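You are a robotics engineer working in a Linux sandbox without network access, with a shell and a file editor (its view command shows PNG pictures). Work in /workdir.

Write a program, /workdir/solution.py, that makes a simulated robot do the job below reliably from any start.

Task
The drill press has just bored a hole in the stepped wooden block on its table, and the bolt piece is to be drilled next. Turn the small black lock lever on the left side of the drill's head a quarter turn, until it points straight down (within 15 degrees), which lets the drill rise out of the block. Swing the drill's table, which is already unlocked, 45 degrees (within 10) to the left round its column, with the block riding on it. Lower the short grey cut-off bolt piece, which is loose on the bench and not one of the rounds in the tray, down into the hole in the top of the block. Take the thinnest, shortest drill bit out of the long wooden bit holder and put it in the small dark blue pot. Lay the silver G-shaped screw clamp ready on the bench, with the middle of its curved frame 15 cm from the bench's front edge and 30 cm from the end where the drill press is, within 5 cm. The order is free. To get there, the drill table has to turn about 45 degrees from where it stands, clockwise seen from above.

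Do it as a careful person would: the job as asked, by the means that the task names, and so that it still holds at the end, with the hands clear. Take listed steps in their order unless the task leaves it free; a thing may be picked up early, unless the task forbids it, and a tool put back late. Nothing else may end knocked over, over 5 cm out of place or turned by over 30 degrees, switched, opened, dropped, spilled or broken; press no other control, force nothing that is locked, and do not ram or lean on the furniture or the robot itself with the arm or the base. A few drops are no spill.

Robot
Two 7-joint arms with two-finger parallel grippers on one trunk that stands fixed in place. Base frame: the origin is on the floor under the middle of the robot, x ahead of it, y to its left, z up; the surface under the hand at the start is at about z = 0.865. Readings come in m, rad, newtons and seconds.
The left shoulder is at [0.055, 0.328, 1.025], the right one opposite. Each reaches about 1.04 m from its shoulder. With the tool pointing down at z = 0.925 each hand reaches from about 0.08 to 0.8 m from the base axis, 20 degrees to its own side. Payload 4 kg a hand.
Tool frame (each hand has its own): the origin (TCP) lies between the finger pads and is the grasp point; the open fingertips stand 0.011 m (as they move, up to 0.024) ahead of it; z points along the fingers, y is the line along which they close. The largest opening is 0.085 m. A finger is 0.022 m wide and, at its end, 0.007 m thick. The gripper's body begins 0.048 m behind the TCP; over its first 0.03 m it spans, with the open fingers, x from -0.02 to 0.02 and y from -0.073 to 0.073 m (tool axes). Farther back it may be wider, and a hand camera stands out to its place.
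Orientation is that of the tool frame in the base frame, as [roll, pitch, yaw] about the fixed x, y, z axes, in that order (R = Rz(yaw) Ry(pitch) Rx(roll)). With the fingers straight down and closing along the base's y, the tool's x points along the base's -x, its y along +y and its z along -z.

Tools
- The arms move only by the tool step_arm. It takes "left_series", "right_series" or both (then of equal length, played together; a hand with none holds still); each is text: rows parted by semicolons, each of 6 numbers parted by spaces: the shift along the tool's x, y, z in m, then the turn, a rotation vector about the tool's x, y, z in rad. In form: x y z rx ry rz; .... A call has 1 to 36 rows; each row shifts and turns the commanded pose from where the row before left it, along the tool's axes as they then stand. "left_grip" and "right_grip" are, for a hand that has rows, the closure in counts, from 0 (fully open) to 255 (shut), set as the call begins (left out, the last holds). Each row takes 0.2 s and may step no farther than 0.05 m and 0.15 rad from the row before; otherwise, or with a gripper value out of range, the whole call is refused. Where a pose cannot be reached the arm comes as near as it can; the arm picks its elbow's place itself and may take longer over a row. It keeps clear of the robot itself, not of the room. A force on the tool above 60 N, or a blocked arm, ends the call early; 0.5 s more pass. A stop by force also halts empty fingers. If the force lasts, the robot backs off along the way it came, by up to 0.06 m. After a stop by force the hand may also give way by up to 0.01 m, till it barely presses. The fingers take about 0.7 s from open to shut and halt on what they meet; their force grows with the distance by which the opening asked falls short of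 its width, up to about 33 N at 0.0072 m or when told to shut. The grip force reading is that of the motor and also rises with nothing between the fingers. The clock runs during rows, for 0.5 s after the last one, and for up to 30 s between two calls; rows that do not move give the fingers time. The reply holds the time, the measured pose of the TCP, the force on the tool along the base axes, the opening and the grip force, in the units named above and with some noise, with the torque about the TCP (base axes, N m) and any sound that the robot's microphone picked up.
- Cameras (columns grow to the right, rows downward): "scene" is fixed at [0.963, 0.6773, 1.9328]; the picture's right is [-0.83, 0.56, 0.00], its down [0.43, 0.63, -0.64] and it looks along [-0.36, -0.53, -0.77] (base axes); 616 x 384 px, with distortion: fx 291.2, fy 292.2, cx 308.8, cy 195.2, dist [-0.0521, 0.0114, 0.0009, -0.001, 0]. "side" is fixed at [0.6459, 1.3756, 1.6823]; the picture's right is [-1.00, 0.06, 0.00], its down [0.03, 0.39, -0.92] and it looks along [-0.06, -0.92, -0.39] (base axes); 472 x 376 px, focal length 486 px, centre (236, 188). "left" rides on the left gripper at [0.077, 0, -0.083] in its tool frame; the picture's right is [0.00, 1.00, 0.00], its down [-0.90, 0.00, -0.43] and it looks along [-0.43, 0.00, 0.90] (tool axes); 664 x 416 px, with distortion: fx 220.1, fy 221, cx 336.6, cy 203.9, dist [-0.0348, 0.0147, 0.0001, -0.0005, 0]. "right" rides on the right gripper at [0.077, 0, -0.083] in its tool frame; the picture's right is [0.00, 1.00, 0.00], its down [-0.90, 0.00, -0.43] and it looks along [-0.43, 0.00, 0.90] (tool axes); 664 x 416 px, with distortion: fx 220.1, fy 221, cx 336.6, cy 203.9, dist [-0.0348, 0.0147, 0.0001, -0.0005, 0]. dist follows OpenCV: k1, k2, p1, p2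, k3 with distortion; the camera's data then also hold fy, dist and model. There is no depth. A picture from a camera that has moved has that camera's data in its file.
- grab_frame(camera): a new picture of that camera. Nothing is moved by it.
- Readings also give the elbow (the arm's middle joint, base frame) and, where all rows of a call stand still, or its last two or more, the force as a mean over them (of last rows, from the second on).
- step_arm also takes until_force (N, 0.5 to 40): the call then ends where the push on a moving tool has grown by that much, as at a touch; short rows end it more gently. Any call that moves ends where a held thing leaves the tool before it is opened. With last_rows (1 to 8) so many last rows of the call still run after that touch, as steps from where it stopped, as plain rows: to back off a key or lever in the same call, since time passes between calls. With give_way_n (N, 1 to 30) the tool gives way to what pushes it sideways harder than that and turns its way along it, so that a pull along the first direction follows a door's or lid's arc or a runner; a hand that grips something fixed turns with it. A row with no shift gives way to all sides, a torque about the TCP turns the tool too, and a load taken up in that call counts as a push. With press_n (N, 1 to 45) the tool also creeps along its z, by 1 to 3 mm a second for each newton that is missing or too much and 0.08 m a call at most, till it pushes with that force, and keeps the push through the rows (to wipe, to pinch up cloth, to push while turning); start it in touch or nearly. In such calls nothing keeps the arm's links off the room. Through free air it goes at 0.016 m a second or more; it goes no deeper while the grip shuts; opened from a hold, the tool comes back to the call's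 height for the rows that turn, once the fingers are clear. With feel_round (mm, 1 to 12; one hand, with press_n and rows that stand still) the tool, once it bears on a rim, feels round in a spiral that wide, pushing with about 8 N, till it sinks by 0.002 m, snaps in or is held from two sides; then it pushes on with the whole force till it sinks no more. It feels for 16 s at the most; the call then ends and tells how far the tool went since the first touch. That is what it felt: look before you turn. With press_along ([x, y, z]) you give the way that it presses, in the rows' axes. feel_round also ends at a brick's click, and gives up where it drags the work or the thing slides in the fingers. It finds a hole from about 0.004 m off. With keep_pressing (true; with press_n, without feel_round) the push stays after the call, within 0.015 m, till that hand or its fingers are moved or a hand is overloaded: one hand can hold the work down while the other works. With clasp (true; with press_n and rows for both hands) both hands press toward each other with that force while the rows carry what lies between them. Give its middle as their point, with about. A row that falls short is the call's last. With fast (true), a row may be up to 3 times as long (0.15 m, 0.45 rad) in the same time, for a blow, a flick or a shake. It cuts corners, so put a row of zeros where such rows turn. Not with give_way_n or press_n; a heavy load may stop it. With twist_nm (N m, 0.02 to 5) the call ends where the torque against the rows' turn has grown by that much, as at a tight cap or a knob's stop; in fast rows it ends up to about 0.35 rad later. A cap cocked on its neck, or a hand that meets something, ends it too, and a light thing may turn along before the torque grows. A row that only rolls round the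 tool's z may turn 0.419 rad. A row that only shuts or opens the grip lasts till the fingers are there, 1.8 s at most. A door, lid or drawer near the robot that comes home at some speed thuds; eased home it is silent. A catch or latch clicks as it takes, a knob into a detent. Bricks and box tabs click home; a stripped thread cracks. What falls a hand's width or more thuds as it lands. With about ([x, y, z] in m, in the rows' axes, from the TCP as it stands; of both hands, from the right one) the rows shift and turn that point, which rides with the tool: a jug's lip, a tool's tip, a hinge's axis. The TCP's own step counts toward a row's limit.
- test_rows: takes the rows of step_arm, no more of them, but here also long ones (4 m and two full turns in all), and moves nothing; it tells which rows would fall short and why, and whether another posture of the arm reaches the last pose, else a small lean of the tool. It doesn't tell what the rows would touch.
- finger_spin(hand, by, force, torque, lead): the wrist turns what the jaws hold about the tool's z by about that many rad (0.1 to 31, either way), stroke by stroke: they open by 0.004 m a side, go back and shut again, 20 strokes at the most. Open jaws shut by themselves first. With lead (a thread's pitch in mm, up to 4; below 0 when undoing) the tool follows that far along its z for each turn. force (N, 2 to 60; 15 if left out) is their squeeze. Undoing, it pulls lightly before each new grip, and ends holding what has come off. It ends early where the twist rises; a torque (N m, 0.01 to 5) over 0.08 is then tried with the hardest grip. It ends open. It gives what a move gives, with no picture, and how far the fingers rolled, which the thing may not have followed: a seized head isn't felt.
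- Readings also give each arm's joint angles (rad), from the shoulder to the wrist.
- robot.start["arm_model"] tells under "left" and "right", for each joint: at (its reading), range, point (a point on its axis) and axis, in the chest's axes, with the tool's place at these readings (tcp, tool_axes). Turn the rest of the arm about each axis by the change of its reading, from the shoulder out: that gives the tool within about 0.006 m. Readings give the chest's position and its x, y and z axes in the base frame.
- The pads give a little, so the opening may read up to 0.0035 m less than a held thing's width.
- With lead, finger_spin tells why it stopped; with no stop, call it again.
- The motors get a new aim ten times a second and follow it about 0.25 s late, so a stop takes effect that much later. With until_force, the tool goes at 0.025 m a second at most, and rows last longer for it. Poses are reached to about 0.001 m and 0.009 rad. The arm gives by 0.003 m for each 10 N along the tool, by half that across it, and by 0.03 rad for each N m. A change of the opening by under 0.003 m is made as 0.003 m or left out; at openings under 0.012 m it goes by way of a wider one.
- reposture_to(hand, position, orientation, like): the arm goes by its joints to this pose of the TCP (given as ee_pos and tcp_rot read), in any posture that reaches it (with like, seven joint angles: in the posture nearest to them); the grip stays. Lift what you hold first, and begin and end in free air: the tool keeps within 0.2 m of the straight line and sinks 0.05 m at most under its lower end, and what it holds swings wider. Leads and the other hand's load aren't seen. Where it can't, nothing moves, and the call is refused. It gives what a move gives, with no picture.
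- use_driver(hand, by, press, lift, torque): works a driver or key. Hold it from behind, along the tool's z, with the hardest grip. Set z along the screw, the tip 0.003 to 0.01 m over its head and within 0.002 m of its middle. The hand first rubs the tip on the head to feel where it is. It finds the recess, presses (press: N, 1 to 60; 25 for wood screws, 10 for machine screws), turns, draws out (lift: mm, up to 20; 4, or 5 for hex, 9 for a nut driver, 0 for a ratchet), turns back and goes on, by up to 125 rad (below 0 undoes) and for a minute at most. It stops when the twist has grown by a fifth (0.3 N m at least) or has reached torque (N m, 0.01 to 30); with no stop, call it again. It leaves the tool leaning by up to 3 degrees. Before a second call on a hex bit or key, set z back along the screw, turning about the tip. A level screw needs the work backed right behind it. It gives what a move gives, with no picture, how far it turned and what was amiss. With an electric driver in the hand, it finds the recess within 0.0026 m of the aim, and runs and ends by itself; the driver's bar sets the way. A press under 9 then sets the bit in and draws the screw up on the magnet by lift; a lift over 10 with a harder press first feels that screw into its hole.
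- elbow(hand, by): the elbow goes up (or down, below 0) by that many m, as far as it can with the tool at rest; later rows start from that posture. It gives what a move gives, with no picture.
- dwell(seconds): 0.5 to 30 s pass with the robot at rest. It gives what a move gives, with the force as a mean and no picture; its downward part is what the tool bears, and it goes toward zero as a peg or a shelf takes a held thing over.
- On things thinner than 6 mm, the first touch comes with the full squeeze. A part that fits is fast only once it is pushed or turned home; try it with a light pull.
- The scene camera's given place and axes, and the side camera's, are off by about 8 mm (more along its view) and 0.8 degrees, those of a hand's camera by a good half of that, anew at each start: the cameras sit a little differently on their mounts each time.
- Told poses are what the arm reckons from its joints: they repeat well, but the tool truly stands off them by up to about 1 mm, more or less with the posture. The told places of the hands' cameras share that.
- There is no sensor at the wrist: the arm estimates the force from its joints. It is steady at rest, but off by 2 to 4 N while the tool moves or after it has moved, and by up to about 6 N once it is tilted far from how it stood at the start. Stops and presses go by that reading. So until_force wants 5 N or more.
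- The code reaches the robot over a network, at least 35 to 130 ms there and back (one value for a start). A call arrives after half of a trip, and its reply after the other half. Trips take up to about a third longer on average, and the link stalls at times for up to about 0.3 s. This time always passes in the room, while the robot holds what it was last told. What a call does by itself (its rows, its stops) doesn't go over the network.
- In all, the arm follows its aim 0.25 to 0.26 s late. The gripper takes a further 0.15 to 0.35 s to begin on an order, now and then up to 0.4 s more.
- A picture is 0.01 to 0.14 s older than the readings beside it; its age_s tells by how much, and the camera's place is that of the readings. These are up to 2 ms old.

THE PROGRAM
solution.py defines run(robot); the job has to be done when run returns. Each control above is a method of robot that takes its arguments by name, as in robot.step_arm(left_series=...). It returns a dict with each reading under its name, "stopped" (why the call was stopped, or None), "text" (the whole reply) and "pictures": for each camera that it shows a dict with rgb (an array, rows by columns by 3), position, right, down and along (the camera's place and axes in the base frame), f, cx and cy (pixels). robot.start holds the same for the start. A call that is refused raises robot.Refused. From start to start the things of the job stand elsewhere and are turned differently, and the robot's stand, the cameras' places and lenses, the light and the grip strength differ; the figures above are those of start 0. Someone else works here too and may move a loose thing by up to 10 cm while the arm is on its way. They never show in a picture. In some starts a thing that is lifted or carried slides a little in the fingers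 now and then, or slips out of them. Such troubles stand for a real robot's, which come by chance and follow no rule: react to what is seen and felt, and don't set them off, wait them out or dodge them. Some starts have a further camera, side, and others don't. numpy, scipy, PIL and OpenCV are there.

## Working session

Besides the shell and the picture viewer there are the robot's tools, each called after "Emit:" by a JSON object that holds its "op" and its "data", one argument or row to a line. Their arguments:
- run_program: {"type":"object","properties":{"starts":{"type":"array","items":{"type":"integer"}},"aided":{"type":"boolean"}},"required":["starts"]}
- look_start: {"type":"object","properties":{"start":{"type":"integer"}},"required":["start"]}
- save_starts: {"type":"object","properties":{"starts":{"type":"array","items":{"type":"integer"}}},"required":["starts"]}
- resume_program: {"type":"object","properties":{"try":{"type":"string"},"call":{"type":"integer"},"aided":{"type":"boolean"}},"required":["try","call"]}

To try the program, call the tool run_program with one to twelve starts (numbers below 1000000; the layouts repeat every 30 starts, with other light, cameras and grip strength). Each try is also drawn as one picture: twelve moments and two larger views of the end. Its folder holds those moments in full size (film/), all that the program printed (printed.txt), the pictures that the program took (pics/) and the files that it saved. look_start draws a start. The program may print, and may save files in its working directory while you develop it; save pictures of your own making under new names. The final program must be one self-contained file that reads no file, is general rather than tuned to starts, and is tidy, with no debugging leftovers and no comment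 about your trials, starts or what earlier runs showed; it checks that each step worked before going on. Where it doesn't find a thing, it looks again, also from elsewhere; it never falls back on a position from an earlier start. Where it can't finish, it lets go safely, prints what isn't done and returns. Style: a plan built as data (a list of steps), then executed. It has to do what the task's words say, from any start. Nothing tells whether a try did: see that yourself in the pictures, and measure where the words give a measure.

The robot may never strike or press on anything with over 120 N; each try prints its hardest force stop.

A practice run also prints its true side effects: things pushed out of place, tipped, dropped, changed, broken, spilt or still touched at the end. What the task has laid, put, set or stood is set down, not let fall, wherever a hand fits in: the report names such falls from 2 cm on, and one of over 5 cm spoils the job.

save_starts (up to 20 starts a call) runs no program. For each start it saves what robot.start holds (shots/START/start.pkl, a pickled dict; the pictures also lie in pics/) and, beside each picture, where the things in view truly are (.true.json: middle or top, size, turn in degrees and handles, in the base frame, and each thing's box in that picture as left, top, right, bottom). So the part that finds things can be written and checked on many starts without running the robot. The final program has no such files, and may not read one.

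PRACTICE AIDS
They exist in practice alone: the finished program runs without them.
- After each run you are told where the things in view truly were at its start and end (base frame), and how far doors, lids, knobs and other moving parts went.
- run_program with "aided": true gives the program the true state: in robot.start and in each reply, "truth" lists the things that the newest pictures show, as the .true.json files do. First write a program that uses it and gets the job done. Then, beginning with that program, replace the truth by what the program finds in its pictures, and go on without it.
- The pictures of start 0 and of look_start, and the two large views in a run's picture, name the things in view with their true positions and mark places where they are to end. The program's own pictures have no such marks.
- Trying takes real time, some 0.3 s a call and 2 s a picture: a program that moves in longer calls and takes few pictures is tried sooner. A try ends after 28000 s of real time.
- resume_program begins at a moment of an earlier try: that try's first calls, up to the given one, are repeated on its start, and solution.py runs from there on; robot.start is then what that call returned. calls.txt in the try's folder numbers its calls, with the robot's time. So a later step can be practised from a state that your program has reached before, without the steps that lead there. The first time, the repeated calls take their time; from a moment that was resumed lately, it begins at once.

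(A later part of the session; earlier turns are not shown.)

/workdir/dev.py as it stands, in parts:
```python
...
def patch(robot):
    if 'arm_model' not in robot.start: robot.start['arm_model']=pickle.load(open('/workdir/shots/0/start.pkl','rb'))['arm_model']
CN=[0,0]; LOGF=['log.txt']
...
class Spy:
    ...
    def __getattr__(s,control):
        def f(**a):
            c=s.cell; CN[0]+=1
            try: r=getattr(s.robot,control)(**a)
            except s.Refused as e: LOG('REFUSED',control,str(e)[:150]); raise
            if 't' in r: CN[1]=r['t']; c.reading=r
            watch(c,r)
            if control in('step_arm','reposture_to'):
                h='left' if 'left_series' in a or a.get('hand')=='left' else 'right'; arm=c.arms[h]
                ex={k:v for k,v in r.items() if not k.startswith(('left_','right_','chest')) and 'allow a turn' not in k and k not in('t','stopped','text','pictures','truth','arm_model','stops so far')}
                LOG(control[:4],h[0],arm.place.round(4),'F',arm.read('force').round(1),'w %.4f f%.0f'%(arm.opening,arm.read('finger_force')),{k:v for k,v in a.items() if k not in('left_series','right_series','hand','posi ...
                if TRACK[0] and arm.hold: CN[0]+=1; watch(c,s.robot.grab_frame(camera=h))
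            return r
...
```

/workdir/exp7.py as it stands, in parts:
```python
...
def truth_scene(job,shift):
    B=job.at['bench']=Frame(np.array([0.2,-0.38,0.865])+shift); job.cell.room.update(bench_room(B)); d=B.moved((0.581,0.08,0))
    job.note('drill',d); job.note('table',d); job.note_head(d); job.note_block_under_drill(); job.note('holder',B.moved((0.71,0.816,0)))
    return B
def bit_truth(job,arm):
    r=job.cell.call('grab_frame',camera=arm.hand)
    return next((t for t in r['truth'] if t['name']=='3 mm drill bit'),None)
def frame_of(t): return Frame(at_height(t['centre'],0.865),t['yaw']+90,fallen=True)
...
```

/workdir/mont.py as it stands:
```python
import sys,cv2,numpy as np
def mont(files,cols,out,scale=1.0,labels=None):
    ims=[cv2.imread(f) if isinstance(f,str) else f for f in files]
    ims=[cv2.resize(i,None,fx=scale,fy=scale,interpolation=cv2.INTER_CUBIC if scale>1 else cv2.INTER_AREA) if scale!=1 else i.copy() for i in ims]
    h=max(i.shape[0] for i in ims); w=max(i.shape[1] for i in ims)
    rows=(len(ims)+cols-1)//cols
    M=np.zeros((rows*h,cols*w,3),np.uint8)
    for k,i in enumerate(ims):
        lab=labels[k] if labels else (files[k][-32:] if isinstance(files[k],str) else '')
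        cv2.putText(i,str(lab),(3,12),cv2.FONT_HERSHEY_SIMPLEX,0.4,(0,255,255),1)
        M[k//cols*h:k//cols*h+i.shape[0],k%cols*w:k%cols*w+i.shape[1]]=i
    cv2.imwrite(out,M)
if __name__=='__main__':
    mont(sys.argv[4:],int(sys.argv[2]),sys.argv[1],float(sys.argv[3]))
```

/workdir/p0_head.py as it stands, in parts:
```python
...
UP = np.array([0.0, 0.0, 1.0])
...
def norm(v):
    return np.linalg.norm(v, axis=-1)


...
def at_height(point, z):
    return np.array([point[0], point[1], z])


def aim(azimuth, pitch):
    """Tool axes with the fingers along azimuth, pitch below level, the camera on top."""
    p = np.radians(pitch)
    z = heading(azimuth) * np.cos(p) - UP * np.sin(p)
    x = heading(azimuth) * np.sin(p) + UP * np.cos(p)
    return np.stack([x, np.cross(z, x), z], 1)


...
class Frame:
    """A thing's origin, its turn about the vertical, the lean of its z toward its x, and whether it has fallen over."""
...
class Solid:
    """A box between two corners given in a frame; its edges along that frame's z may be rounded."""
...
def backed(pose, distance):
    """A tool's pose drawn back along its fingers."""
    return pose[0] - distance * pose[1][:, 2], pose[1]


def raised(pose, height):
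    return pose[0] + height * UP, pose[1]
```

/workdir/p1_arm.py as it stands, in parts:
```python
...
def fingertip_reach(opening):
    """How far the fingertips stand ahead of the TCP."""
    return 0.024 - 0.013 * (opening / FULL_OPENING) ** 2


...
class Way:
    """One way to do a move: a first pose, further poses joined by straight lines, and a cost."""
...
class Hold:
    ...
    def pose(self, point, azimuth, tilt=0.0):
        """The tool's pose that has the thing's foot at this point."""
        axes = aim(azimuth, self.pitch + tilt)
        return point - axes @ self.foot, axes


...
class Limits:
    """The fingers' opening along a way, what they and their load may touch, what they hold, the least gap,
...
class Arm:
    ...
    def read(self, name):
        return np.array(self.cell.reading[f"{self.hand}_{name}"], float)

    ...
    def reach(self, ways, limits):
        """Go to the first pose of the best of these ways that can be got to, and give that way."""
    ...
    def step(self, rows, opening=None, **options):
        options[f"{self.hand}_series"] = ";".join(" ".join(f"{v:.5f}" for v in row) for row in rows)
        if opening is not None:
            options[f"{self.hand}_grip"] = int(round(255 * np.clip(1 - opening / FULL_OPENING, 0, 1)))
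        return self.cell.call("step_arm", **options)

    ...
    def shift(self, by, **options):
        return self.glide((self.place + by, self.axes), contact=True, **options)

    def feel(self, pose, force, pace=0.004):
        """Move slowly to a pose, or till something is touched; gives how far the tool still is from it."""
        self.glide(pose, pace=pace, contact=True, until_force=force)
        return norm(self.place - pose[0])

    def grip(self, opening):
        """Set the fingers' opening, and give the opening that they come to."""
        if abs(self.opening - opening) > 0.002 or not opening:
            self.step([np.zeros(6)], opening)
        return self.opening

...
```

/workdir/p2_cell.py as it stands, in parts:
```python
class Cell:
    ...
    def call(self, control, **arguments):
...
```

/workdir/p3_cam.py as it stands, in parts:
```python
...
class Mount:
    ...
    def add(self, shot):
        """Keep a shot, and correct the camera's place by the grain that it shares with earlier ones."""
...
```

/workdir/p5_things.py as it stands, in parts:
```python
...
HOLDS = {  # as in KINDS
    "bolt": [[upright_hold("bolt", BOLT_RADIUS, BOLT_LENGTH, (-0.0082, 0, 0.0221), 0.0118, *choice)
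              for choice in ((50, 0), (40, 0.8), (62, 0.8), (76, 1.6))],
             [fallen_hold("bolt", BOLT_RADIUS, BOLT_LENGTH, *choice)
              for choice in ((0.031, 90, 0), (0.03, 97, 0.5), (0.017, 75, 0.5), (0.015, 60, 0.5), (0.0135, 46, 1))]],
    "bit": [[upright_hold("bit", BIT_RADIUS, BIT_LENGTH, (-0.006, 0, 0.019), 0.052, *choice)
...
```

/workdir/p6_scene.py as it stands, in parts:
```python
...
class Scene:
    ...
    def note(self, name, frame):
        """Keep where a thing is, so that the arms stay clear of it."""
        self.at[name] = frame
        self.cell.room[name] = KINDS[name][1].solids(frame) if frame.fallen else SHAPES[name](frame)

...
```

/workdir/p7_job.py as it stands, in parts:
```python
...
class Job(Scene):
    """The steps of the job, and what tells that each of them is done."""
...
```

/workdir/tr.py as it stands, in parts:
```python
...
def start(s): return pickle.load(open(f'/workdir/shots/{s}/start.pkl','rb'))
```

```bash
cd /workdir && cat p6_scene.py
```

```text
# ---------------------------------------------------------------- looking

SURVEY = {  # for each hand: the place looked at in the bench's frame, distance, azimuth and pitch
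    "left": (((0.42, 0.65, 0), 0.45, 0, 75), ((0.25, 0.45, 0), 0.33, -30, 85), ((0.62, 0.42, 0), 0.38, -20, 60),
             ((0.62, 0.70, 0), 0.36, 5, 60)),
    "right": (((0.28, 0.25, 0), 0.40, 15, 75), ((0.22, 0.42, 0), 0.33, 45, 80), ((0.47, 0.14, 0.05), 0.34, -35, 55))}
SWEEP = corners((0.15, 0.40, 0.65), (0.25, 0.50, 0.75), (0,))


class Scene:
    """Where the things on the bench are, which of that is unsure, and the ways to see them."""

    def __init__(self, robot):
        self.cell = Cell(robot)
        self.at, self.unsure, self.inside = {}, set(), set()
        self.surveys, self.table_shots, self.before = [], [], {}
        self.lever_angle, self.drill_is_up = 0.0, False

    def note(self, name, frame):
        """Keep where a thing is, so that the arms stay clear of it."""
        self.at[name] = frame
        self.cell.room[name] = KINDS[name][1].solids(frame) if frame.fallen else SHAPES[name](frame)

    def note_taking(self, name):
        """Keep where a thing is taken from, and the pictures so far, which show what else lies about."""
        self.before[name] = self.at[name].origin, [shot for arm in self.cell.arms.values() for shot in arm.mount.shots]

    def solids(self, *names):
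        return [solid for name in names for solid in self.cell.room.get(name, ())]

    def is_known(self, name):
        return name in self.at and name not in self.unsure

    def know(self, name):
        """Where a thing is; if that is unsure, it is looked for first."""
        if name in self.unsure:
            getattr(self, f"see_{name}", partial(self.seek, name))()
            self.unsure.discard(name)
        return self.at[name]

    def find_bench(self):
        """Find the bench's corner by the drill, from where the hands stand or else from over the front edge."""
        shots = [arm.look() for arm in self.cell.arms.values()]
        for y in (None, -0.45, -0.2):
            if y:
                self.cell.room["bench"] = [Solid(Frame(np.zeros(3)), (0.2, -2, 0), (2, 2, BENCH_HEIGHT + 0.1)),
                                           Solid(Frame(np.zeros(3)), (0.5, -2, 0), (2, 2, 2))]
                shots.append(self.cell.arms["right"].observe(vantages(np.array([0.25, y, BENCH_HEIGHT]), 0.45, 90, 85)))
            surplus, bench = BENCH.candidates(shots, np.array([0.3, -0.4, BENCH_HEIGHT]), (0.2, 0.45), 1)[0]
            if surplus > 0:
                self.at["bench"], self.surveys = bench, shots
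                self.cell.room.update(bench_room(bench), head=[Solid(bench, (0.32, -0.1, 0), (0.9, 0.25, 1))],
                                      holder=[Solid(bench, (0.6, 0.4, 0), (0.9, 1.0, 0.15))])
                return
        raise Trouble("the bench's corner is not to be seen")

    def survey(self):
        """Look the bench over with both hands, and note the drill and the loose things roughly."""
        bench = self.at["bench"]
        for hand, views in SURVEY.items():
            arm = self.cell.use(self.cell.arms[hand])
            for target, *view in views:
                with suppress(NoWay):
                    self.surveys.append(arm.observe(vantages(bench.to_base(target), *view)))
        bench = self.at["bench"] = fit(self.surveys, bench, (0.005, 0.005, 0, 1), pattern=BENCH.pattern)[1]
        self.cell.room.update(bench_room(bench))
        surplus, drill = DRILL.candidates(self.surveys, bench.to_base((0.55, 0.15, 0)), (0.25, 0.2), 2, bench.yaw)[0]
        if surplus < 0:
            raise Trouble("the drill press is not to be seen")
        self.note("drill", drill)
        self.note("table", drill)
        self.note_head(drill)
        self.note_block_under_drill()
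        for name in ("holder", "clamp", "pot", "bolt"):
            self.note(name, self.sightings(name, self.surveys, *self.whole_bench())[0][1])
        self.note("bit", self.at["holder"].moved((0, 0, BIT_FOOT)))
        self.unsure |= {"head", "bit", "clamp", "pot", "bolt"}

    def whole_bench(self):
        half = np.array(BENCH_SIZE) / 2
        return self.at["bench"].to_base((*half, 0)), half

    def ledges(self):
        """The solids on top of which a thing may land instead of on the bench, with their names."""
        return [("drill", self.cell.room["drill"][0]), ("table", self.cell.room["table"][0]),
                *(("block", solid) for solid in self.cell.room["block"])]

    def ground_under(self, point):
        tops = [solid.top for _, solid in self.ledges() if solid.distance(at_height(point, solid.top)) < 1e-6]
        return at_height(point, max([BENCH_HEIGHT] + [top for top in tops if top < point[2] + 0.015]))

    def doubt(self, name, frame):
        """How much speaks against a sighting: it is on no surface, in another thing, or lay there before this fell."""
        place = frame.origin
        others = self.solids("drill", "block", *({"holder", "clamp", "pot"} - self.unsure - {name}) & set(self.at))
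        floats = norm(self.ground_under(place) - place) > 0.001
        if floats or any(solid.distance(place + 0.005 * UP) < 0.001 for solid in others):
            return 1.0
        kind = KINDS[name][frame.fallen]
        taken_from, shots = self.before.get(name, (place, ()))
        has_moved = isinstance(kind, SmallRod) and norm(place - taken_from) > 0.03
        return 0.5 * presence(shots, *kind.solids(frame)) if has_moved else 0.0

    def sightings(self, name, shots, middle, reach):
        """Where a loose thing may be, the likeliest first, each with how sure that is."""
        kinds = [kind for kind in KINDS[name] if kind.pattern and (name in self.before or not kind.fallen)]
        areas = [(at_height(middle, BENCH_HEIGHT), reach)]
        if len(KINDS[name]) > 1 and name in self.before:
            areas += [(at_height(solid.middle, solid.top), 0.14) for _, solid in self.ledges()
                      if solid.distance(at_height(middle, solid.top)) < np.max(reach)]
        per_metre = 0 if name in ("holder", "clamp") else 40  # small things have many lookalikes
        found = [pair for kind, (place, span) in product(kinds, areas)
                 for pair in kind.candidates(shots, place, span, 2 + int(per_metre * np.max(span)))]
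        found = [(surplus - self.doubt(name, frame), frame) for surplus, frame in found]
        return sorted(found, key=lambda pair: -pair[0])

    def views_of(self, target, distance=0.27, pitch=68, aside=22):
        """Two close pictures of a place, from the side of the nearer shoulder."""
        shoulder = min((arm.shoulder for arm in self.cell.arms.values()), key=lambda point: norm(point - target))
        azimuth = bearing(target - shoulder)
        return self.cell.observe(*(vantages(target, distance, azimuth + side * aside, pitch) for side in (1, -1)))

    def suggestions(self, name):
        """Places to look for a loose thing, and from how steeply above and how far aside to look: where it
        last was, then what old and new pictures of the whole bench suggest."""
        last = self.at[name].origin
        yield last, 68, 22
        yield at_height(last, BENCH_HEIGHT), 48, 40
        for fresh in (False, True):
            if fresh:
                spots = self.at["bench"].to_base(SWEEP)
                self.surveys = self.cell.observe(*(vantages(spot, 0.3, 0, 70) for spot in spots))
            if fresh or name not in self.before:
                for _, frame in self.sightings(name, self.surveys, *self.whole_bench())[:3]:
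                    yield frame.origin, 68, 22

    def seek(self, name):
        """Find a loose thing in close pictures that are aimed at it; give those."""
        for place, *view in self.suggestions(name):
            with suppress(NoWay):
                for _ in range(3):
                    shots = self.views_of(place + 0.02 * UP, 0.27, *view)
                    for reach in (0.02, 0.17):
                        surplus, frame = self.sightings(name, shots, place, reach)[0]
                        aimed = norm((frame.origin - place)[:2]) < 0.04
                        if aimed and surplus > 0.05 * (reach < 0.05):
                            self.note(name, frame)
                            return shots
                    if aimed or surplus < -0.08:
                        break
                    place = frame.origin
        raise Lost(f"the {name} is not to be seen")

    def is_on_table(self, name):
        return self.at[name].origin[2] > BENCH_HEIGHT + 0.1

    def is_still_there(self, name, arm):
        """Whether the hand that has come to a thing sees it in its place; notes what it sees."""
        if self.is_on_table(name):
            return True
        frame = KINDS[name][self.at[name].fallen].recheck(arm.look(), self.at[name])
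        if frame:
            self.note(name, frame)
        else:
            self.unsure.add(name)
        return bool(frame)

    def bare_spots(self, near):
        """Places where the bench is bare and clear of the drill's table, the nearest first."""
        spots = lattice(near - 0.3, near + 0.3, 0.03, BENCH_HEIGHT).reshape(-1, 3)
        around = spots[:, None] + np.vstack([circle(0.015, 0, 6), circle(0.04, 0)])
        good = evidence(self.surveys, "wood", around).mean(1) > 0.85
        good &= self.at["bench"].to_local(spots)[:, :2].min(1) > 0.12
        for solid in self.solids("drill", "wall", "holder", "pot", "clamp"):
            good &= solid.distance(spots) > 0.07
        good &= norm((spots - self.at["drill"].origin)[:, :2]) > 0.3
        return sorted(spots[good], key=lambda spot: norm(spot - near))

    # ------------------------------------------------------------ the drill press

    def note_head(self, frame):
        """Note the head and its lever by a frame at the column's foot that is turned like the head."""
        self.note("head", frame.moved(-COLUMN_FROM_LEVER))
        self.cell.room["lever"] = lock_lever(self.at["head"], self.lever_angle)

    def note_block_under_drill(self):
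        quill = self.at["head"].to_base(QUILL_FROM_LEVER)
        self.note("block", Frame(at_height(quill, BENCH_HEIGHT + BLOCK_TOP), self.at["table"].yaw))

    def see_head(self):
        """Measure the head's place, the lever's angle and the chuck's height."""
        head = self.at["head"]
        shots = self.cell.observe(*(vantages(head.to_base((0, -0.01, -0.02)), distance, head.yaw + azimuth, pitch, 0.5)
                                    for distance, azimuth, pitch in ((0.26, -52, 14), (0.22, -80, 22))))
        heads = [self.at["drill"].moved(yaw=yaw).moved(-COLUMN_FROM_LEVER) for yaw in range(-15, 16)]
        head = max(heads, key=lambda frame: sharpness(shots, drill_head(frame)))
        score, head = fit(shots, head, (0.002, 0.003, 0.001, 1), drill_head(head))
        if score < 0.35:
            raise Trouble("the drill's head is not to be made out")
        screens = drill_head(head)
        self.lever_angle = max(range(-20, 101, 2), key=lambda angle: sharpness(shots, lock_lever(head, angle), screens))
        self.note_head(head.moved(COLUMN_FROM_LEVER))
        self.drill_is_up = collar_height(shots[0], head) > -0.07
        if not self.drill_is_up:
            self.note_block_under_drill()

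    def table_angle(self):
        return self.at["drill"].yaw - self.at["table"].yaw

    def note_table(self, angle):
        """Note the table at this angle, with the block riding on it."""
        old, new, riding = self.at["table"], self.at["drill"].moved(yaw=-angle), self.at["block"]
        self.note("block", new.moved(old.to_local(riding.origin), riding.yaw - old.yaw))
        self.note("table", new)

    @contextmanager
    def table_imagined_at(self, angle):
        true_angle = self.table_angle()
        self.note_table(angle)
        try:
            yield
        finally:
            self.note_table(true_angle)

    def see_table(self):
        """Measure the table's angle and the place of the block on it; give the pictures."""
        azimuth = self.at["table"].yaw / 2 - 30
        shots = self.cell.observe(*(vantages(self.at["block"].origin, distance, azimuth + aside, pitch, 0.6)
                                    for distance, aside, pitch in ((0.24, 10, 50), (0.17, -10, 72))))
        drill, screens = self.at["drill"], self.solids("head")
        self.note_table(max(range(-6, 66), key=lambda a: sharpness(shots, drill_table(drill.moved(yaw=-a)), screens)))
        frame = self.at["block"]
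        for spread in (0.008, 0.002):
            score, frame = fit(shots, frame, (spread, spread, 0, 400 * spread), block(frame), screens=screens)
        if score < 0.35:
            raise Trouble("the block is not to be made out on the table")
        self.note("block", frame)
        if "table" in self.unsure:
            self.table_shots = shots
        return shots

    # ------------------------------------------------------------ the bolt piece and the drill bit

    def see_hole(self, shot):
        """Measure the block's place by its hole, in a close picture from above."""
        self.note("block", fit([shot], self.at["block"], (0.006, 0.006, 0, 2), block(self.at["block"]), HOLE)[1])

    def finds_on_table(self, name):
        """Whether a thing has fallen on the drill's table; it shows there only by comparison with earlier pictures."""
        arms = {arm.mount: arm for arm in self.cell.arms.values()}
        with suppress(NoWay, cv2.error):
            shots = [Retake(self.cell.use(arms[old.mount]).observe([Way([old.tool])]), old) for old in self.table_shots]
            for surplus, frame in self.sightings(name, shots, self.at["block"].origin, 0.02)[:1]:
                if surplus > -0.25:
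                    self.note(name, frame)
                    return True
        return False

    def see_bolt(self):
        """Find the bolt; once it has left the fingers, it may be in the hole or on the drill's table."""
        distance = norm((self.at["bolt"].origin - self.at["block"].origin)[:2]) if "bolt" in self.before else np.inf
        if distance < 0.04 and shows_bolt(self.see_table(), self.at["block"]):
            self.inside.add("bolt")
        elif not (distance < 0.25 and self.table_shots and self.finds_on_table("bolt")):
            self.seek("bolt")

    def see_holder(self):
        """Measure the holder, and tell its thin end from the other by the bits that stand in it; give the pictures."""
        shots = self.views_of(self.at["holder"].to_base((0, -0.136, 0.04)), 0.26, 48)
        frame = self.sightings("holder", shots, self.at["holder"].to_base((0, -0.136, 0)), 0.2)[0][1]
        fits = [fit(shots, end, (0.003, 0.003, 0, 1), holder(end)) for end in (frame, frame.moved((0, -0.272, 0), 180))]
        score, frame = max(fits, key=lambda pair: pair[0])
        if score < 0.22:
            raise Trouble("the bit holder is not to be made out")
        self.note("holder", frame)
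        return shots

    def see_bit(self):
        """Find the thinnest bit: in the pot if it was let go near that, else in the holder or lying about."""
        if self.at["bit"].fallen and norm(self.at["bit"].origin - self.at["pot"].origin) < 0.08:
            shots, pot = self.seek("pot"), self.at["pot"]
            if shows_bit(shots, pot) or shows_bit(self.views_of(pot.origin, 0.22, 80, 50), pot):
                return self.inside.add("bit")
        shots = self.see_holder()
        slot = self.at["holder"].moved((0, 0, BIT_FOOT))
        if sharpness(shots, BIT.solids(slot)[:1]) > 0.14:
            self.note("bit", slot)
        else:
            self.seek("bit")


def collar_height(shot, head):
    """Height of the chuck's black collar over the lever's pivot."""
    axis = head.to_base(QUILL_FROM_LEVER)
    heights = np.arange(-0.115, -0.045, 0.001)
    face = 0.02 * heading(bearing(shot.place - axis) + np.linspace(-45, 45, 9))
    light = np.median(shot.sample(shot.light, axis + heights[:, None, None] * UP + face)[0], 1)
    return float(heights[ndimage.uniform_filter1d(light, 15).argmin()])


def shows_bolt(shots, block):
    """Whether the bolt's shiny top fills the block's hole, and nothing stands up from there or lies beside it."""
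    top, above = block.to_base(disc(0.003, 0.002, 0.001)), block.to_base(disc(0.002, 0.016, 0.001))
    around = block.to_base(np.stack([circle(radius, 0.002, 36) for radius in (0.010, 0.012, 0.014, 0.016)]))
    shine = [shot.sample(shot.steel, top)[0].mean() + np.ptp(shot.sample(shot.light, top)[0]) / 2 for shot in shots]
    stray = [max(shot.sample(shot.odd, above)[0].mean(), shot.sample(shot.odd, around)[0].mean(0).max())
             for shot in shots]
    return np.mean(shine) > 1.1 and min(stray) < 0.6


def shows_bit(shots, pot):
    """Whether a thin dark streak lies over that part of the pot's floor which shows through its mouth."""
    floor = pot.to_base(disc(0.019, POT_FLOOR, 0.0007))
    for shot in shots:
        dark, seen = shot.sample(shot.dark_lines, floor)
        seen &= norm((shot.on_level(shot.project(floor), pot.origin[2] + POT_HEIGHT) - pot.origin)[:, :2]) < 0.02
        if np.sort(dark * seen)[-20:].mean() > 0.4:
            return True
    return False


def is_over_pot(shot, pot):
    """Whether no bench shows, between or beside the fingers, where the pot's mouth should be."""
    return shot.sample(shot.wood, pot.to_base(disc(0.019, POT_HEIGHT, 0.0007)))[0].mean() < 0.025
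```

```bash
cd /workdir && cat > exp8.py <<'EOF'
import dev
from dev import *
from exp7 import truth_scene,bit_truth,frame_of
def setup(robot):
    patch(robot); job=Job(robot); truth_scene(job,np.zeros(3)); arm=job.cell.arms['left']; job.cell.parked.add(arm.other)
    job.note('pot',Frame(np.array([0.851,0.048,0.865]))); job.note('clamp',Frame(np.array([0.547,0.08,0.865])))
    job.cell.room['vice']=[Solid(Frame(np.array([0.57,0.42,0.865])),(-0.06,-0.15,0),(0.06,0.11,0.06))]
    return job,arm
def drop(robot):
    job,arm=setup(robot); arm.hold=HOLDS['bit'][0][0]
    arm.reach([Way([arm.hold.pose(np.array([0.36,0.2,0.868]),az,t)]) for az in range(-60,60,15) for t in (30,40)],Limits(0.03,('bench','clutter'),arm.hold))
    arm.hold=None; arm.grip(0.03); arm.shift(0.1*UP); print(bit_truth(job,arm), CN)
def tip_pose(f,az,pitch,opening):
    axes=aim(az,pitch); side=1 if pitch>=90 else -1
    low=np.array([0.011*side*(pitch!=90),0,fingertip_reach(opening)])
    return f.origin-axes@low,axes
def run(robot,trials,start):
    job,arm=setup(robot); f=Frame(at_height(start,0.865),start[2],fallen=True); rnd=np.random.default_rng(1); home=np.array([0.37,0.15,0.865])
    for mode,pitch,press,ask in trials:
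        op=0.069 if mode=='end' else 0.016
        try:
            for _ in range(3):
                job.note('bit',f); arm.grip(op)
                ways=[]
                for flip in (0,180):
                    p=tip_pose(f,f.yaw+flip+90*(mode=='end'),pitch,op); ways.append(Way([backed(p,0.05),raised(p,0.004),p]))
                way=arm.reach(ways,Limits(op,('bit','bench','clutter','tools'),margin=-0.003)); t=bit_truth(job,arm)
                if not t or norm(frame_of(t).origin-f.origin)<0.0015 and abs((frame_of(t).yaw-f.yaw+90)%180-90)<3: break
                f=frame_of(t)
            err=np.r_[rnd.normal(size=2)*0.0007,0]; pose=way.poses[2][0]+err,way.poses[2][1]
            arm.feel(raised(pose,0.003),9); arm.feel(raised(pose,-0.015),max(press,6),0.001); z1=arm.place[2]-pose[0][2]; F1=arm.read('force')[2]
            if press<6: arm.shift(UP*(0.0015 if mode=='end' else 0.0005))
            arm.step([np.zeros(6)],ask); w=arm.opening; ff=arm.read('finger_force'); z2=arm.place[2]-pose[0][2]; F2=arm.read('force')[2]
            t0=job.cell.reading['t']; arm.shift(0.012*UP,pace=0.006); held=0; lim=0.04 if mode=='end' else 0.002
            k=0
            while arm.opening>lim and held<20 and (k or (bit_truth(job,arm) or {'centre':[0,0,1]})['centre'][2]>0.87):
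                held=job.cell.reading['t']-t0; k+=1
                d=(home-f.origin); d=d/max(norm(d)/0.03,1) if k==1 else np.array([0,0.03*(-1)**k,0])
                arm.shift(d); job.cell.call('dwell',seconds=1)
            t=bit_truth(job,arm); up=t and t['centre'][2]>0.87
            print(mode,pitch,'press',press,'ask',ask,'| z %.1f %.1f F %.0f %.0f'%(z1*1e3,z2*1e3,F1,F2),'w',w,'ff',ff,'| held %.0f'%held,'w',arm.opening,'UP' if up else 'down')
            if up: arm.feel(raised((arm.place,arm.axes),-0.02),6,0.002); arm.shift(0.001*UP)
            arm.grip(op); arm.shift(0.04*UP); t=bit_truth(job,arm)
            if t: f=frame_of(t)
            else: print('not in view')
        except Trouble as e: print(mode,pitch,e)
    print(f.origin,f.yaw)
EOF
cat > solution.py <<'EOF'
import sys; sys.path.insert(0,'/workdir')
import exp8
def run(robot):
    exp8.drop(robot)
EOF
cat dv.py; sed -n 66,72p runs/050_start0/calls.txt | cut -c1-150
```

```text
import json,pickle,sys,time,os,glob
import numpy as np
for f in sorted(glob.glob('/workdir/p[0-9]_*.py')): exec(compile(open(f).read(),f,'exec'))
np.set_printoptions(precision=4,suppress=True,linewidth=200)
from mont import mont
def load(run,cal='saved'):
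    mounts={h:Mount() for h in HANDS}; out=[]
    with open(glob.glob(f'/workdir/runs/{run}*/shots.pkl')[0],'rb') as f:
        while True:
            try: r=pickle.load(f)
            except EOFError: break
            h,p,pl,ax,op=r[:5]
            s=Shot(p,mounts[h],(pl,ax),op,r[5] if len(r)>5 else ()); s.hand=h; out.append(s)
            if len(r)>5: s.truth,s.tag,s.err=r[6:9]
            if cal=='fit': mounts[h].add(s)
            else:
                if mounts[h].wood is None: mounts[h].wood=wood_tint(s)
                if len(r)>5: mounts[h].error=s.err
    return out
def bgr(s,k=1):
    im=np.clip(s.rgb if hasattr(s,'rgb') else s,0,255).astype(np.uint8)
    im=np.ascontiguousarray(im[...,::-1]) if im.ndim==3 else cv2.cvtColor(im,cv2.COLOR_GRAY2BGR)
    return cv2.resize(im,None,fx=k,fy=k,interpolation=cv2.INTER_CUBIC) if k!=1 else im
def poly(im,s,pts,k=1,col=(0,255,0),closed=False):
    pts=np.array(pts,float)
    if closed: pts=np.vstack([pts,pts[:1]])
    P=np.concatenate([np.linspace(a,b,8) for a,b in zip(pts,pts[1:])]); u=s.project(P)
    if np.abs(u).max()<1100: cv2.polylines(im,[np.round(((u+.5)*k-.5)*16).astype(np.int32)],False,col,1,cv2.LINE_AA,4)
def wire(im,s,so,k=1,col=(0,255,0)):
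    l,h,r=np.array(so.low),np.array(so.high),so.rounding; ring=[]
    for (cx,cy),a0 in zip([(h[0]-r,h[1]-r),(l[0]+r,h[1]-r),(l[0]+r,l[1]+r),(h[0]-r,l[1]+r)],(0,90,180,270)):
        ring+=[np.array([cx,cy,0])+r*heading(a0+a) for a in((0,30,60,90) if r else (0,))]
    ring=np.array(ring)
    for z in(l[2],h[2]): poly(im,s,so.frame.to_base(ring+[0,0,z]),k,col,True)
    for p in ring[::max(1,len(ring)//4)]: poly(im,s,so.frame.to_base([p+[0,0,l[2]],p+[0,0,h[2]]]),k,col)
def mark(im,s,p,k=1,col=(0,0,255),r=4):
    for u in np.atleast_2d(s.project(p)):
        if np.abs(u).max()<2000: cv2.circle(im,tuple(np.round(((u+.5)*k-.5)*16).astype(int).tolist()),int(r*16),col,1,cv2.LINE_AA,4)
def tri(obs):
    A=np.zeros((3,3));b=np.zeros(3)
    for s,u in obs:
        r=s.rays(u); M=np.eye(3)-np.outer(r,r); A+=M; b+=M@s.place
    p=np.linalg.solve(A,b); return p,[float(norm(s.project(p)-u).round(1)) for s,u in obs]
def loadpics(run,hand,mount=None,opening=0.085):
    mount=mount or Mount(); out=[]
    for f in sorted(glob.glob(f'/workdir/runs/{run}*/pics/*_{hand}.png')):
        p=json.load(open(f[:-3]+'json')); p['rgb']=cv2.imread(f)[...,::-1]; s=Shot(p,mount,None,opening); s.name=os.path.basename(f)[:3]; s.hand=hand
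        t=np.radians(25.5); M=np.array([[0,1,0],[-np.cos(t),0,-np.sin(t)],[-np.sin(t),0,np.cos(t)]]); R=s.told_axes@M
        s.tool=(s.told_place-R@CAMERA_PLACE,R); out.append(s)
    return out

def post(foot,r,h): return rod(Frame(np.array(foot,float)),r,0,h)
def dots(im,s,pts,k=1,col=(0,255,0)):
    for u in s.project(pts):
        if np.abs(u).max()<2000: cv2.circle(im,tuple(np.round(((u+.5)*k-.5)*16).astype(int).tolist()),8,col,-1,cv2.LINE_AA,4)
def crop(im,s,p,k,w,h=None):
    h=h or w; u=(s.project(p)+.5)*k; return cv2.getRectSubPix(im,(int(w*k),int(h*k)),(float(u[0]),float(u[1])))
def escore(shots,solids,screens=()):
    t=0;n=0
    for s in shots:
        try: p,nm=visible_edges(s,solids,screens)
        except Exception: continue
        if not len(p): continue
        pr=s.sample(s.edges,p)[0]; x,y=nm.T; ac=(pr*np.c_[x*x,2*x*y,y*y]).sum(1); sl=np.sqrt(np.maximum(2*ac-pr[:,0]-pr[:,2],0)); t+=(sl/(sl+.08)).sum(); n+=len(p)
    return t/max(n,1)
def dims(sets,x,make,steps=(0.002,0.001,0.0005),rng=3):
    x=np.array(x,float)
    f=lambda x: np.mean([escore(sh,*make(F,x)) for sh,F in sets])
    for st in steps:
        for i in range(len(x)):
            c=[x+np.eye(len(x))[i]*st*k for k in range(-rng,rng+1)]; v=[f(y) for y in c]; x=c[int(np.argmax(v))]
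    return x,max(v)
def shift_of(n):
    import tr; return at_height(np.array(tr.truth(n%30)['drill table']['centre'])-tr.truth(0)['drill table']['centre'],0)+np.array(tr.truth(0)['workbench']['top'])-[0.65,0.54,0.865]
def draw(s,solids,k=2,screens=()):
    im=bgr(s,k); dots(im,s,visible_edges(s,solids,screens)[0],k); return im
66 132.4 s dwell
67 132.4 s grab_frame
68 135.3 s step_arm
69 137.4 s step_arm
70 138.5 s step_arm
71 139.4 s step_arm
72 140.9 s step_arm
```

Emit:
{"op": "resume_program", "data": {
  "try": "050_start0",
  "call": 69,
  "aided": true
}}

```text
start 0: the program ran to its end; ended at 149 s after 7 calls; force stops 0; side effects: none; picture: runs/053_start0/film.png
truly, at the start (base frame, m): quill lock lever middle [0.61, -0.253, 1.272], turned to 90.0 degrees (shut 0.0, open 90.0); drill table middle [0.676, -0.297, 0.978], turned to 0.0 degrees (shut 0.0, open 60.0); cut-off bolt piece middle [0.656, -0.183, 0.878], turned -9.0 degrees; holding block bore top [0.652, -0.311, 1.009], turned -90.0 degrees; 3 mm drill bit middle [0.91, 0.436, 0.903], turned 30.0 degrees; dip pot middle [0.851, 0.048, 0.89], turned 48.0 degrees; rusty screw clamp middle [0.547, 0.077, 0.877], turned -91.0 degrees; workbench top [0.65, 0.54, 0.865], turned -90.0 degrees; chuck sleeve middle [0.652, -0.311, 1.155], turned to 0.0 degrees (shut -290.0, open 700.0); 9.5 mm drill bit middle [0.652, -0.311, 1.089], turned -90.0 degrees; chuck collar middle [0.652, -0.311, 1.179], turned to -0.0 degrees (shut 0.0, open 360.0); vice screw middle [0.57, 0.369, 0.908], turned to -0.0 degrees (shut -4200.0, open 3540.0); quill middle [0.652, -0.311, 1.256], slid to -0.0 (shut -0.036, open 0.014); split holding block middle [0.652, -0.305, 1.01], turned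 -90.0 degrees; vice jaw middle [0.57, 0.46, 0.897], slid to -0.0 (shut -0.035, open 0.03); drill vice middle [0.57, 0.447, 0.893], turned -90.0 degrees
truly, at the end (base frame, m): quill lock lever middle [0.61, -0.253, 1.272], turned to 90.0 degrees (shut 0.0, open 90.0); drill table middle [0.676, -0.297, 0.978], turned to 0.0 degrees (shut 0.0, open 60.0); holding block bore top [0.652, -0.311, 1.009], turned -90.0 degrees; 3 mm drill bit middle [0.387, 0.184, 0.866], turned 62.0 degrees; dip pot middle [0.851, 0.048, 0.89], turned 48.0 degrees; rusty screw clamp middle [0.547, 0.077, 0.877], turned -91.0 degrees; workbench top [0.65, 0.54, 0.865], turned -90.0 degrees; clamp pad middle [0.51, 0.067, 0.877], slid to 0.0 (shut -0.034, open 0.058); vice screw middle [0.57, 0.369, 0.908], turned to -0.0 degrees (shut -4200.0, open 3540.0); clamp screw middle [0.508, -0.028, 0.878], turned to 0.0 degrees (shut -6120.0, open 10440.0); thread tap middle [0.675, 0.255, 0.874], turned -10.0 degrees; drill vice middle [0.57, 0.447, 0.893], turned -90.0 degrees; vice jaw middle [0.57, 0.46, 0.897], slid to -0.0 (shut -0.035, open 0.03); aluminium flat bar middle [0.72, 0.36, 0.87], turned -70.0 degrees; feed handle middle [0.692, -0.393, 1.298], turned to -0.0 degrees (shut -122.0, open 48.0); centre punch middle [0.76, 0.25, 0.869], turned 0.0 degrees
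truly, parts that move: quill lock lever turns from 0 (shut) to 90 (open) degrees: 90 at the start, 90 to 90 on the way, 90 at the end; drill table turns from 0 (shut) to 60 (open) degrees: 0 at the start, 0 to 0 on the way, 0 at the end; chuck sleeve turns from -290 (shut) to 700 (open) degrees: 0 at the start, 0 to 0 on the way, 0 at the end; chuck collar turns from 0 (shut) to 360 (open) degrees: -0 at the start, -0 to -0 on the way, -0 at the end; vice screw turns from -4200 (shut) to 3540 (open) degrees: -0 at the start, -0 to -0 on the way, -0 at the end; quill slides from -36 (shut) to 14 (open) mm: -0 at the start, -0 to -0 on the way, -0 at the end; vice jaw slides from -35 (shut) to 30 (open) mm: -0 at the start, -0 to -0 on the way, -0 at the end; clamp pad slides from -34 (shut) to 58 (open) mm: 0 at the start, 0 to 0 on the way, 0 at the end
{'name': '3 mm drill bit', 'centre': [0.387, 0.184, 0.866], 'size': [0.003, 0.003, 0.061], 'yaw': 62.0, 'tilt': 90, 'foot_top_z': [0.864, 0.869]} [7, 149.0]
```

```bash
cd /workdir && tail -2 runs/053_start0/calls.txt; cat > solution.py <<'EOF'
import sys; sys.path.insert(0,'/workdir')
import exp8
T=[('end',90,6,0),('end',60,6,0),('end',46,6,0),('end',46,6,0.0595),('end',60,3,0),
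   ('side',46,6,0),('side',46,6,0.002),('side',46,6,0.001),('side',60,6,0.002),('side',46,15,0.002),
   ('side',90,20,0),('side',90,20,0.002),('side',90,35,0.002),('side',75,20,0.002)]
def run(robot):
    exp8.run(robot,T,(0.387,0.184,152))
EOF
```

```text
75 149.0 s step_arm
76 149.1 s grab_frame
```

Emit:
{"op": "resume_program", "data": {
  "try": "053_start0",
  "call": 76,
  "aided": true
}}

```text
start 0: the program ran to its end; ended at 515 s after 315 calls; force stops 1, the hardest at 72 N; side effects: none; picture: runs/054_start0/film.png
truly, at the start (base frame, m): quill lock lever middle [0.61, -0.253, 1.272], turned to 90.0 degrees (shut 0.0, open 90.0); drill table middle [0.676, -0.297, 0.978], turned to 0.0 degrees (shut 0.0, open 60.0); cut-off bolt piece middle [0.656, -0.183, 0.878], turned -9.0 degrees; holding block bore top [0.652, -0.311, 1.009], turned -90.0 degrees; 3 mm drill bit middle [0.91, 0.436, 0.903], turned 30.0 degrees; dip pot middle [0.851, 0.048, 0.89], turned 48.0 degrees; rusty screw clamp middle [0.547, 0.077, 0.877], turned -91.0 degrees; workbench top [0.65, 0.54, 0.865], turned -90.0 degrees; chuck sleeve middle [0.652, -0.311, 1.155], turned to 0.0 degrees (shut -290.0, open 700.0); 9.5 mm drill bit middle [0.652, -0.311, 1.089], turned -90.0 degrees; chuck collar middle [0.652, -0.311, 1.179], turned to -0.0 degrees (shut 0.0, open 360.0); vice screw middle [0.57, 0.369, 0.908], turned to -0.0 degrees (shut -4200.0, open 3540.0); quill middle [0.652, -0.311, 1.256], slid to -0.0 (shut -0.036, open 0.014); split holding block middle [0.652, -0.305, 1.01], turned -90.0 degrees; vice jaw middle [0.57, 0.46, 0.897], slid to -0.0 (shut -0.035, open 0.03); drill vice middle [0.57, 0.447, 0.893], turned -90.0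 degrees
truly, at the end (base frame, m): quill lock lever middle [0.61, -0.253, 1.272], turned to 90.0 degrees (shut 0.0, open 90.0); drill table middle [0.676, -0.297, 0.978], turned to 0.0 degrees (shut 0.0, open 60.0); holding block bore top [0.652, -0.311, 1.009], turned -90.0 degrees; 3 mm drill bit middle [0.362, 0.114, 0.866], turned -155.0 degrees; dip pot middle [0.851, 0.048, 0.89], turned 48.0 degrees; rusty screw clamp middle [0.547, 0.077, 0.877], turned -91.0 degrees; workbench top [0.65, 0.54, 0.865], turned -90.0 degrees; clamp pad middle [0.51, 0.067, 0.877], slid to 0.0 (shut -0.034, open 0.058); clamp screw middle [0.508, -0.028, 0.878], turned to 0.0 degrees (shut -6120.0, open 10440.0); vice screw middle [0.57, 0.369, 0.908], turned to -0.0 degrees (shut -4200.0, open 3540.0); thread tap middle [0.675, 0.255, 0.874], turned -10.0 degrees; stock tray middle [0.71, -0.03, 0.873], turned -90.0 degrees; drill vice middle [0.57, 0.447, 0.893], turned -90.0 degrees; vice jaw middle [0.57, 0.46, 0.897], slid to -0.0 (shut -0.035, open 0.03); feed handle middle [0.692, -0.393, 1.298], turned to -0.0 degrees (shut -122.0, open 48.0); chuck collar middle [0.652, -0.311, 1.179], turned to -0.0 degrees (shut 0.0, open 360.0)
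truly, parts that move: quill lock lever turns from 0 (shut) to 90 (open) degrees: 90 at the start, 90 to 90 on the way, 90 at the end; drill table turns from 0 (shut) to 60 (open) degrees: 0 at the start, 0 to 0 on the way, 0 at the end; chuck sleeve turns from -290 (shut) to 700 (open) degrees: 0 at the start, 0 to 0 on the way, 0 at the end; chuck collar turns from 0 (shut) to 360 (open) degrees: -0 at the start, -0 to -0 on the way, -0 at the end; vice screw turns from -4200 (shut) to 3540 (open) degrees: -0 at the start, -0 to -0 on the way, -0 at the end; quill slides from -36 (shut) to 14 (open) mm: -0 at the start, -0 to -0 on the way, -0 at the end; vice jaw slides from -35 (shut) to 30 (open) mm: -0 at the start, -0 to -0 on the way, -0 at the end; clamp screw turns from -6120 (shut) to 10440 (open) degrees: 0 at the start, 0 to 0 on the way, 0 at the end
end 90 press 6 ask 0 | z 1.0 3.3 F 0 3 w 0.0605 ff 32.9 | held 23 w 0.0605 UP
end 60 press 6 ask 0 | z 0.7 7.3 F 2 15 w 0.0 ff 24.2 | held 0 w 0.0 down
end 46 press 6 ask 0 | z 0.8 6.0 F 1 12 w 0.0 ff 26.0 | held 0 w 0.0 down
end 46 press 6 ask 0.0595 | z 0.7 2.3 F 1 4 w 0.0605 ff 0.7 | held 0 w 0.0598 down
end 60 press 3 ask 0 | z 0.7 7.3 F 0 11 w 0.0 ff 23.9 | held 0 w 0.0 down
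side 46 press 6 ask 0 | z 0.4 0.4 F 1 0 w 0.0028 ff 29.0 | held 22 w 0.0028 UP
side 46 press 6 ask 0.002 | z 0.3 0.3 F 1 0 w 0.0028 ff 29.4 | held 22 w 0.0028 UP
side 46 press 6 ask 0.001 | z 0.6 0.6 F 3 2 w 0.0028 ff 29.4 | held 22 w 0.0028 UP
side 60 press 6 ask 0.002 | z 0.5 0.5 F 1 0 w 0.0028 ff 28.7 | held 22 w 0.0028 UP
side 46 press 15 ask 0.002 | z 0.3 0.4 F 2 2 w 0.0028 ff 29.4 | held 22 w 0.0028 UP
side 90 press 20 ask 0 | z 0.7 0.6 F 2 0 w 0.0 ff 26.5 | held 0 w 0.0 down
side 90 press 20 ask 0.002 | z 0.6 1.7 F 1 0 w 0.0 ff 0.1 | held 0 w 0.0021 down
side 90 press 35 ask 0.002 | z 0.8 0.8 F 2 -0 w 0.0028 ff 28.8 | held 20 w 0.0021 down
side 75 press 20 ask 0.002 | z 0.5 2.9 F 1 -0 w 0.0021 ff 0.1 | held 0 w 0.0021 down
[0.362 0.114 0.865] -65.0
```

```bash
cd /workdir && grep -l "slipped" runs/0*/printed.txt runs/0*/log.txt 2>/dev/null | while read f; do d=$(dirname $f); if ! grep -qs DROPPING $d/log.txt; then echo "$f: $(grep -o 'the [a-z]* slipped' $f | sort | uniq -c | tr '\n' ' ')"; fi; done | grep -v "/05[0-9]_" | grep printed; cat p2_cell.py | sed -n 1,40p
```

```text
runs/017_start23/printed.txt:       1 the bolt slipped 
runs/019_start39/printed.txt:       1 the bolt slipped 
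runs/021_start64/printed.txt:       1 the bolt slipped 
runs/034_start14/printed.txt:       1 the bolt slipped 
runs/043_start16/printed.txt:       1 the bolt slipped       2 the clamp slipped 
runs/043_start18/printed.txt:       1 the clamp slipped 
runs/048_start101/printed.txt:       2 the bit slipped 
runs/048_start98/printed.txt:       1 the bit slipped 
runs/048_start99/printed.txt:       1 the bolt slipped 
runs/049_start98/printed.txt:       1 the bit slipped 


class Cell:
    """The robot, its newest readings, and the solids that its arms keep clear of."""

    def __init__(self, robot):
        self.robot = robot
        self.reading = robot.start
        self.arms = {hand: Arm(self, hand) for hand in HANDS}
        self.parked = set()
        self.room = {hand: [rod(Frame(at_height(arm.chain.points[0], 0)), 0.06, 0, arm.shoulder[2] + 0.06)]
                     for hand, arm in self.arms.items()}
        trunk = Frame(np.zeros(3))
        self.room["mast"] = [rod(trunk.moved((-0.02, 0, 0)), 0.045, 0, 1.8),
                             Solid(trunk, (-0.13, -0.13, 1.56), (0.16, 0.13, 1.85))]

    def call(self, control, **arguments):
        reply = getattr(self.robot, control)(**arguments)
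        if "t" in reply:
            self.reading = reply
        for arm in self.arms.values():
            if arm.has_slipped:
                raise Trouble(f"the {arm.hold.name} slipped out of the fingers")
        return reply

    def park(self, arm):
        """Get an arm out to its own side, clear of the bench and of the other arm's work."""
        if arm not in self.parked:
            poses = [(arm.shoulder + out * heading(arm.side * swing) + 0.15 * UP, aim(arm.side * azimuth, pitch))
                     for out, swing, azimuth, pitch in product((0.45, 0.55), (45, 55), (-10, 20, 50), (45, 70))]
            arm.reach([Way([pose]) for pose in poses], Limits(margin=0.03))
            self.parked.add(arm)

    def use(self, arm):
        """Make room for an arm to work."""
        self.park(arm.other)
        self.parked.discard(arm)
        return arm

    def cheapest(self, plans):
```

```bash
cd /workdir && grep -n "def climb" -A22 p0_head.py; grep -n "def aim" -A8 p0_head.py; grep -n "class SmallRod" -A45 p4_fit.py; grep -n "def recheck" -A14 p4_fit.py | head -20
```

```text
72:def aim(azimuth, pitch):
73-    """Tool axes with the fingers along azimuth, pitch below level, the camera on top."""
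74-    p = np.radians(pitch)
75-    z = heading(azimuth) * np.cos(p) - UP * np.sin(p)
76-    x = heading(azimuth) * np.sin(p) + UP * np.cos(p)
77-    return np.stack([x, np.cross(z, x), z], 1)
78-
79-
80-def corners(*spans):
176:class SmallRod(Kind):
177-    """A kind whose silhouette is scored too, and whose pattern keeps the fit off its shadow's edges."""
178-
179-    def refine(self, shots, frame):
180-        score, frame = fit(shots, frame, self.spread, pattern=self.pattern)
181-        frame = fit(shots, frame, self.spread, self.solids(frame), self.pattern)[1]
182-        return (score, sharpness(shots, self.solids(frame)), silhouette(shots, *self.solids(frame))), frame
169:    def recheck(self, shot, frame):
170-        """The corrected frame, if a close shot that may show only a part of the thing still shows it there."""
171-        (_, edges, *_), frame = self.refine([shot], frame)
172-        score = likeness(shot, self.pattern, frame) if self.pattern else sharpness([shot], self.solids(frame)[:1])
173-        return frame if score > self.least[0] - 0.15 and (not self.solids or edges > self.least[1] - 0.1) else None
174-
175-
176-class SmallRod(Kind):
177-    """A kind whose silhouette is scored too, and whose pattern keeps the fit off its shadow's edges."""
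178-
179-    def refine(self, shots, frame):
180-        score, frame = fit(shots, frame, self.spread, pattern=self.pattern)
181-        frame = fit(shots, frame, self.spread, self.solids(frame), self.pattern)[1]
182-        return (score, sharpness(shots, self.solids(frame)), silhouette(shots, *self.solids(frame))), frame
```

```bash
cd /workdir && for d in runs/0[1-4]*; do if grep -qs "bit slipped\|TROUBLE the bit\|bit in the pot: " $d/log.txt $d/printed.txt; then echo "$d $(grep -c DROPPING $d/log.txt 2>/dev/null) $(grep -h 'bit in the pot: ' $d/printed.txt | sort | uniq -c | tr '\n' ';' | cut -c1-200)"; fi; done; grep -n "def climb" -A22 p*.py | cut -d- -f3- | head -30; grep -B12 -A3 "TROUBLE the bit" runs/049_start98/log.txt | cut -c1-160
```

```text
runs/016_start7 0       5 put the bit in the pot: the bit did not come between the fingers;      1 put the bit in the pot: the bit does not go into the pot;
runs/017_start3 0       5 put the bit in the pot: the bit did not come between the fingers;      1 put the bit in the pot: the left arm was stopped: stopped in row 7 (left hand): the held thing left the tool; the comma
runs/018_start38        1 put the bit in the pot: the bit is no longer where it was seen;
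runs/018_start39        4 put the bit in the pot: neither arm finds a clear way to the bit;      1 put the bit in the pot: the bit is no longer where it was seen;
runs/019_start39 0       5 put the bit in the pot: the bit is no longer where it was seen;
runs/020_start12 5      13 put the bit in the pot: the bit slipped out of the fingers;
runs/021_start64 0       1 put the bit in the pot: the bit is not to be seen;
runs/048_start101        2 put the bit in the pot: the bit slipped out of the fingers;
runs/048_start98        1 put the bit in the pot: the bit slipped out of the fingers;
runs/049_start98 0       1 put the bit in the pot: the bit slipped out of the fingers;
p4_fit.py:63:def climb(score, spread, rounds=10, count=120):
    """The change, of about this spread in each part, that scores best, and its score."""
    random, best, spread = np.random.default_rng(0), np.zeros(len(spread)), np.array(spread, float)
    for done in range(rounds):
        trials = best + spread * random.normal(size=(count * (1 if done else 4), len(spread)))
        trials[0] = best
        values = score(trials)
        elite = trials[np.argsort(-values)[:8]]
        best, spread = elite[0], 0.3 * spread + 0.6 * np.sqrt(((elite - elite[0]) ** 2).mean(0))
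    return best, float(values.max())


def fit(shots, frame, spread, solids=(), pattern=(), screens=()):
    """Shift and turn a frame till the edges of the solids on it, and its pattern, match the shots.

    The spread tells how far off x, y, z and yaw may be. Gives the score, 1 at most, and the new frame.
    """
    views = [(shot, *visible_edges(shot, solids, screens)) for shot in shots] if solids else []
    whole = sum(abs(weight) for _, weight, _ in pattern) + bool(solids)

    def score(changes):
        turns = np.swapaxes(turn(np.radians(changes[:, 3:]) * UP), 1, 2)

[152 333s] look move_bit/pick/pick/is_still_there
[152 333s]   fit 0.40 d=[-0.7  0.2  0. ] 0.0 cpu0.1
[152 333s]   recheck ok cpu0.1
[152 333s]   note bit [0.9096 0.4855 0.873 ] -0.3  err [-0.4 -0.5] true [0.91  0.486 0.903] yaw 30.0 tilt 180 cpu0.0
[153 340s] step l [0.8995 0.4839 0.9441] F [ 3.   0.7 -4.1] w 0.0243 f0 {'until_force': 9}  
[155 341s] look move_bit/pick/pick/is_still_there
[155 341s]   fit 0.40 d=[-0.1 -0.6  0. ] 0.0 cpu0.1
[155 341s]   recheck ok cpu0.1
[155 341s]   note bit [0.9095 0.4848 0.873 ] -0.3  err [-0.5 -1.2] true [0.91  0.486 0.903] yaw 30.0 tilt 180 cpu0.0
[156 344s] step l [0.8996 0.4843 0.9441] F [ 2.5  0.9 -3.2] w 0.0027 f33 {'left_grip': 255}  
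[157 346s]   HELD bit [-52.  -2.  61.] vs foot [ 0.  2. -8.] tilt 179 yaw 31.0 w 0.0000 T 
[157 346s] step l [0.8995 0.4834 0.9832] F [ 2.6  1.3 -2.8] w 0.0000 f30  stopped in row 8 (left hand): the held thing left the tool; the commanded pose is now 
[157 346s] TROUBLE the bit slipped out of the fingers
[157 346s]   note bit [0.9095 0.4831 0.865 ] -0.3 FALLEN err [-0.5 -1.9] true [0.91  0.485 0.904] yaw 31.0 tilt 179 cpu0.0
[158 348s] step l [0.8995 0.4836 0.9833] F [ 3.5 -0.2 -4.2] w 0.0167 f0 {'left_grip': 204}  
[159 349s] step l [0.899  0.4831 1.0289] F [ 3.9  1.4 -4.5] w 0.0167 f0   
```

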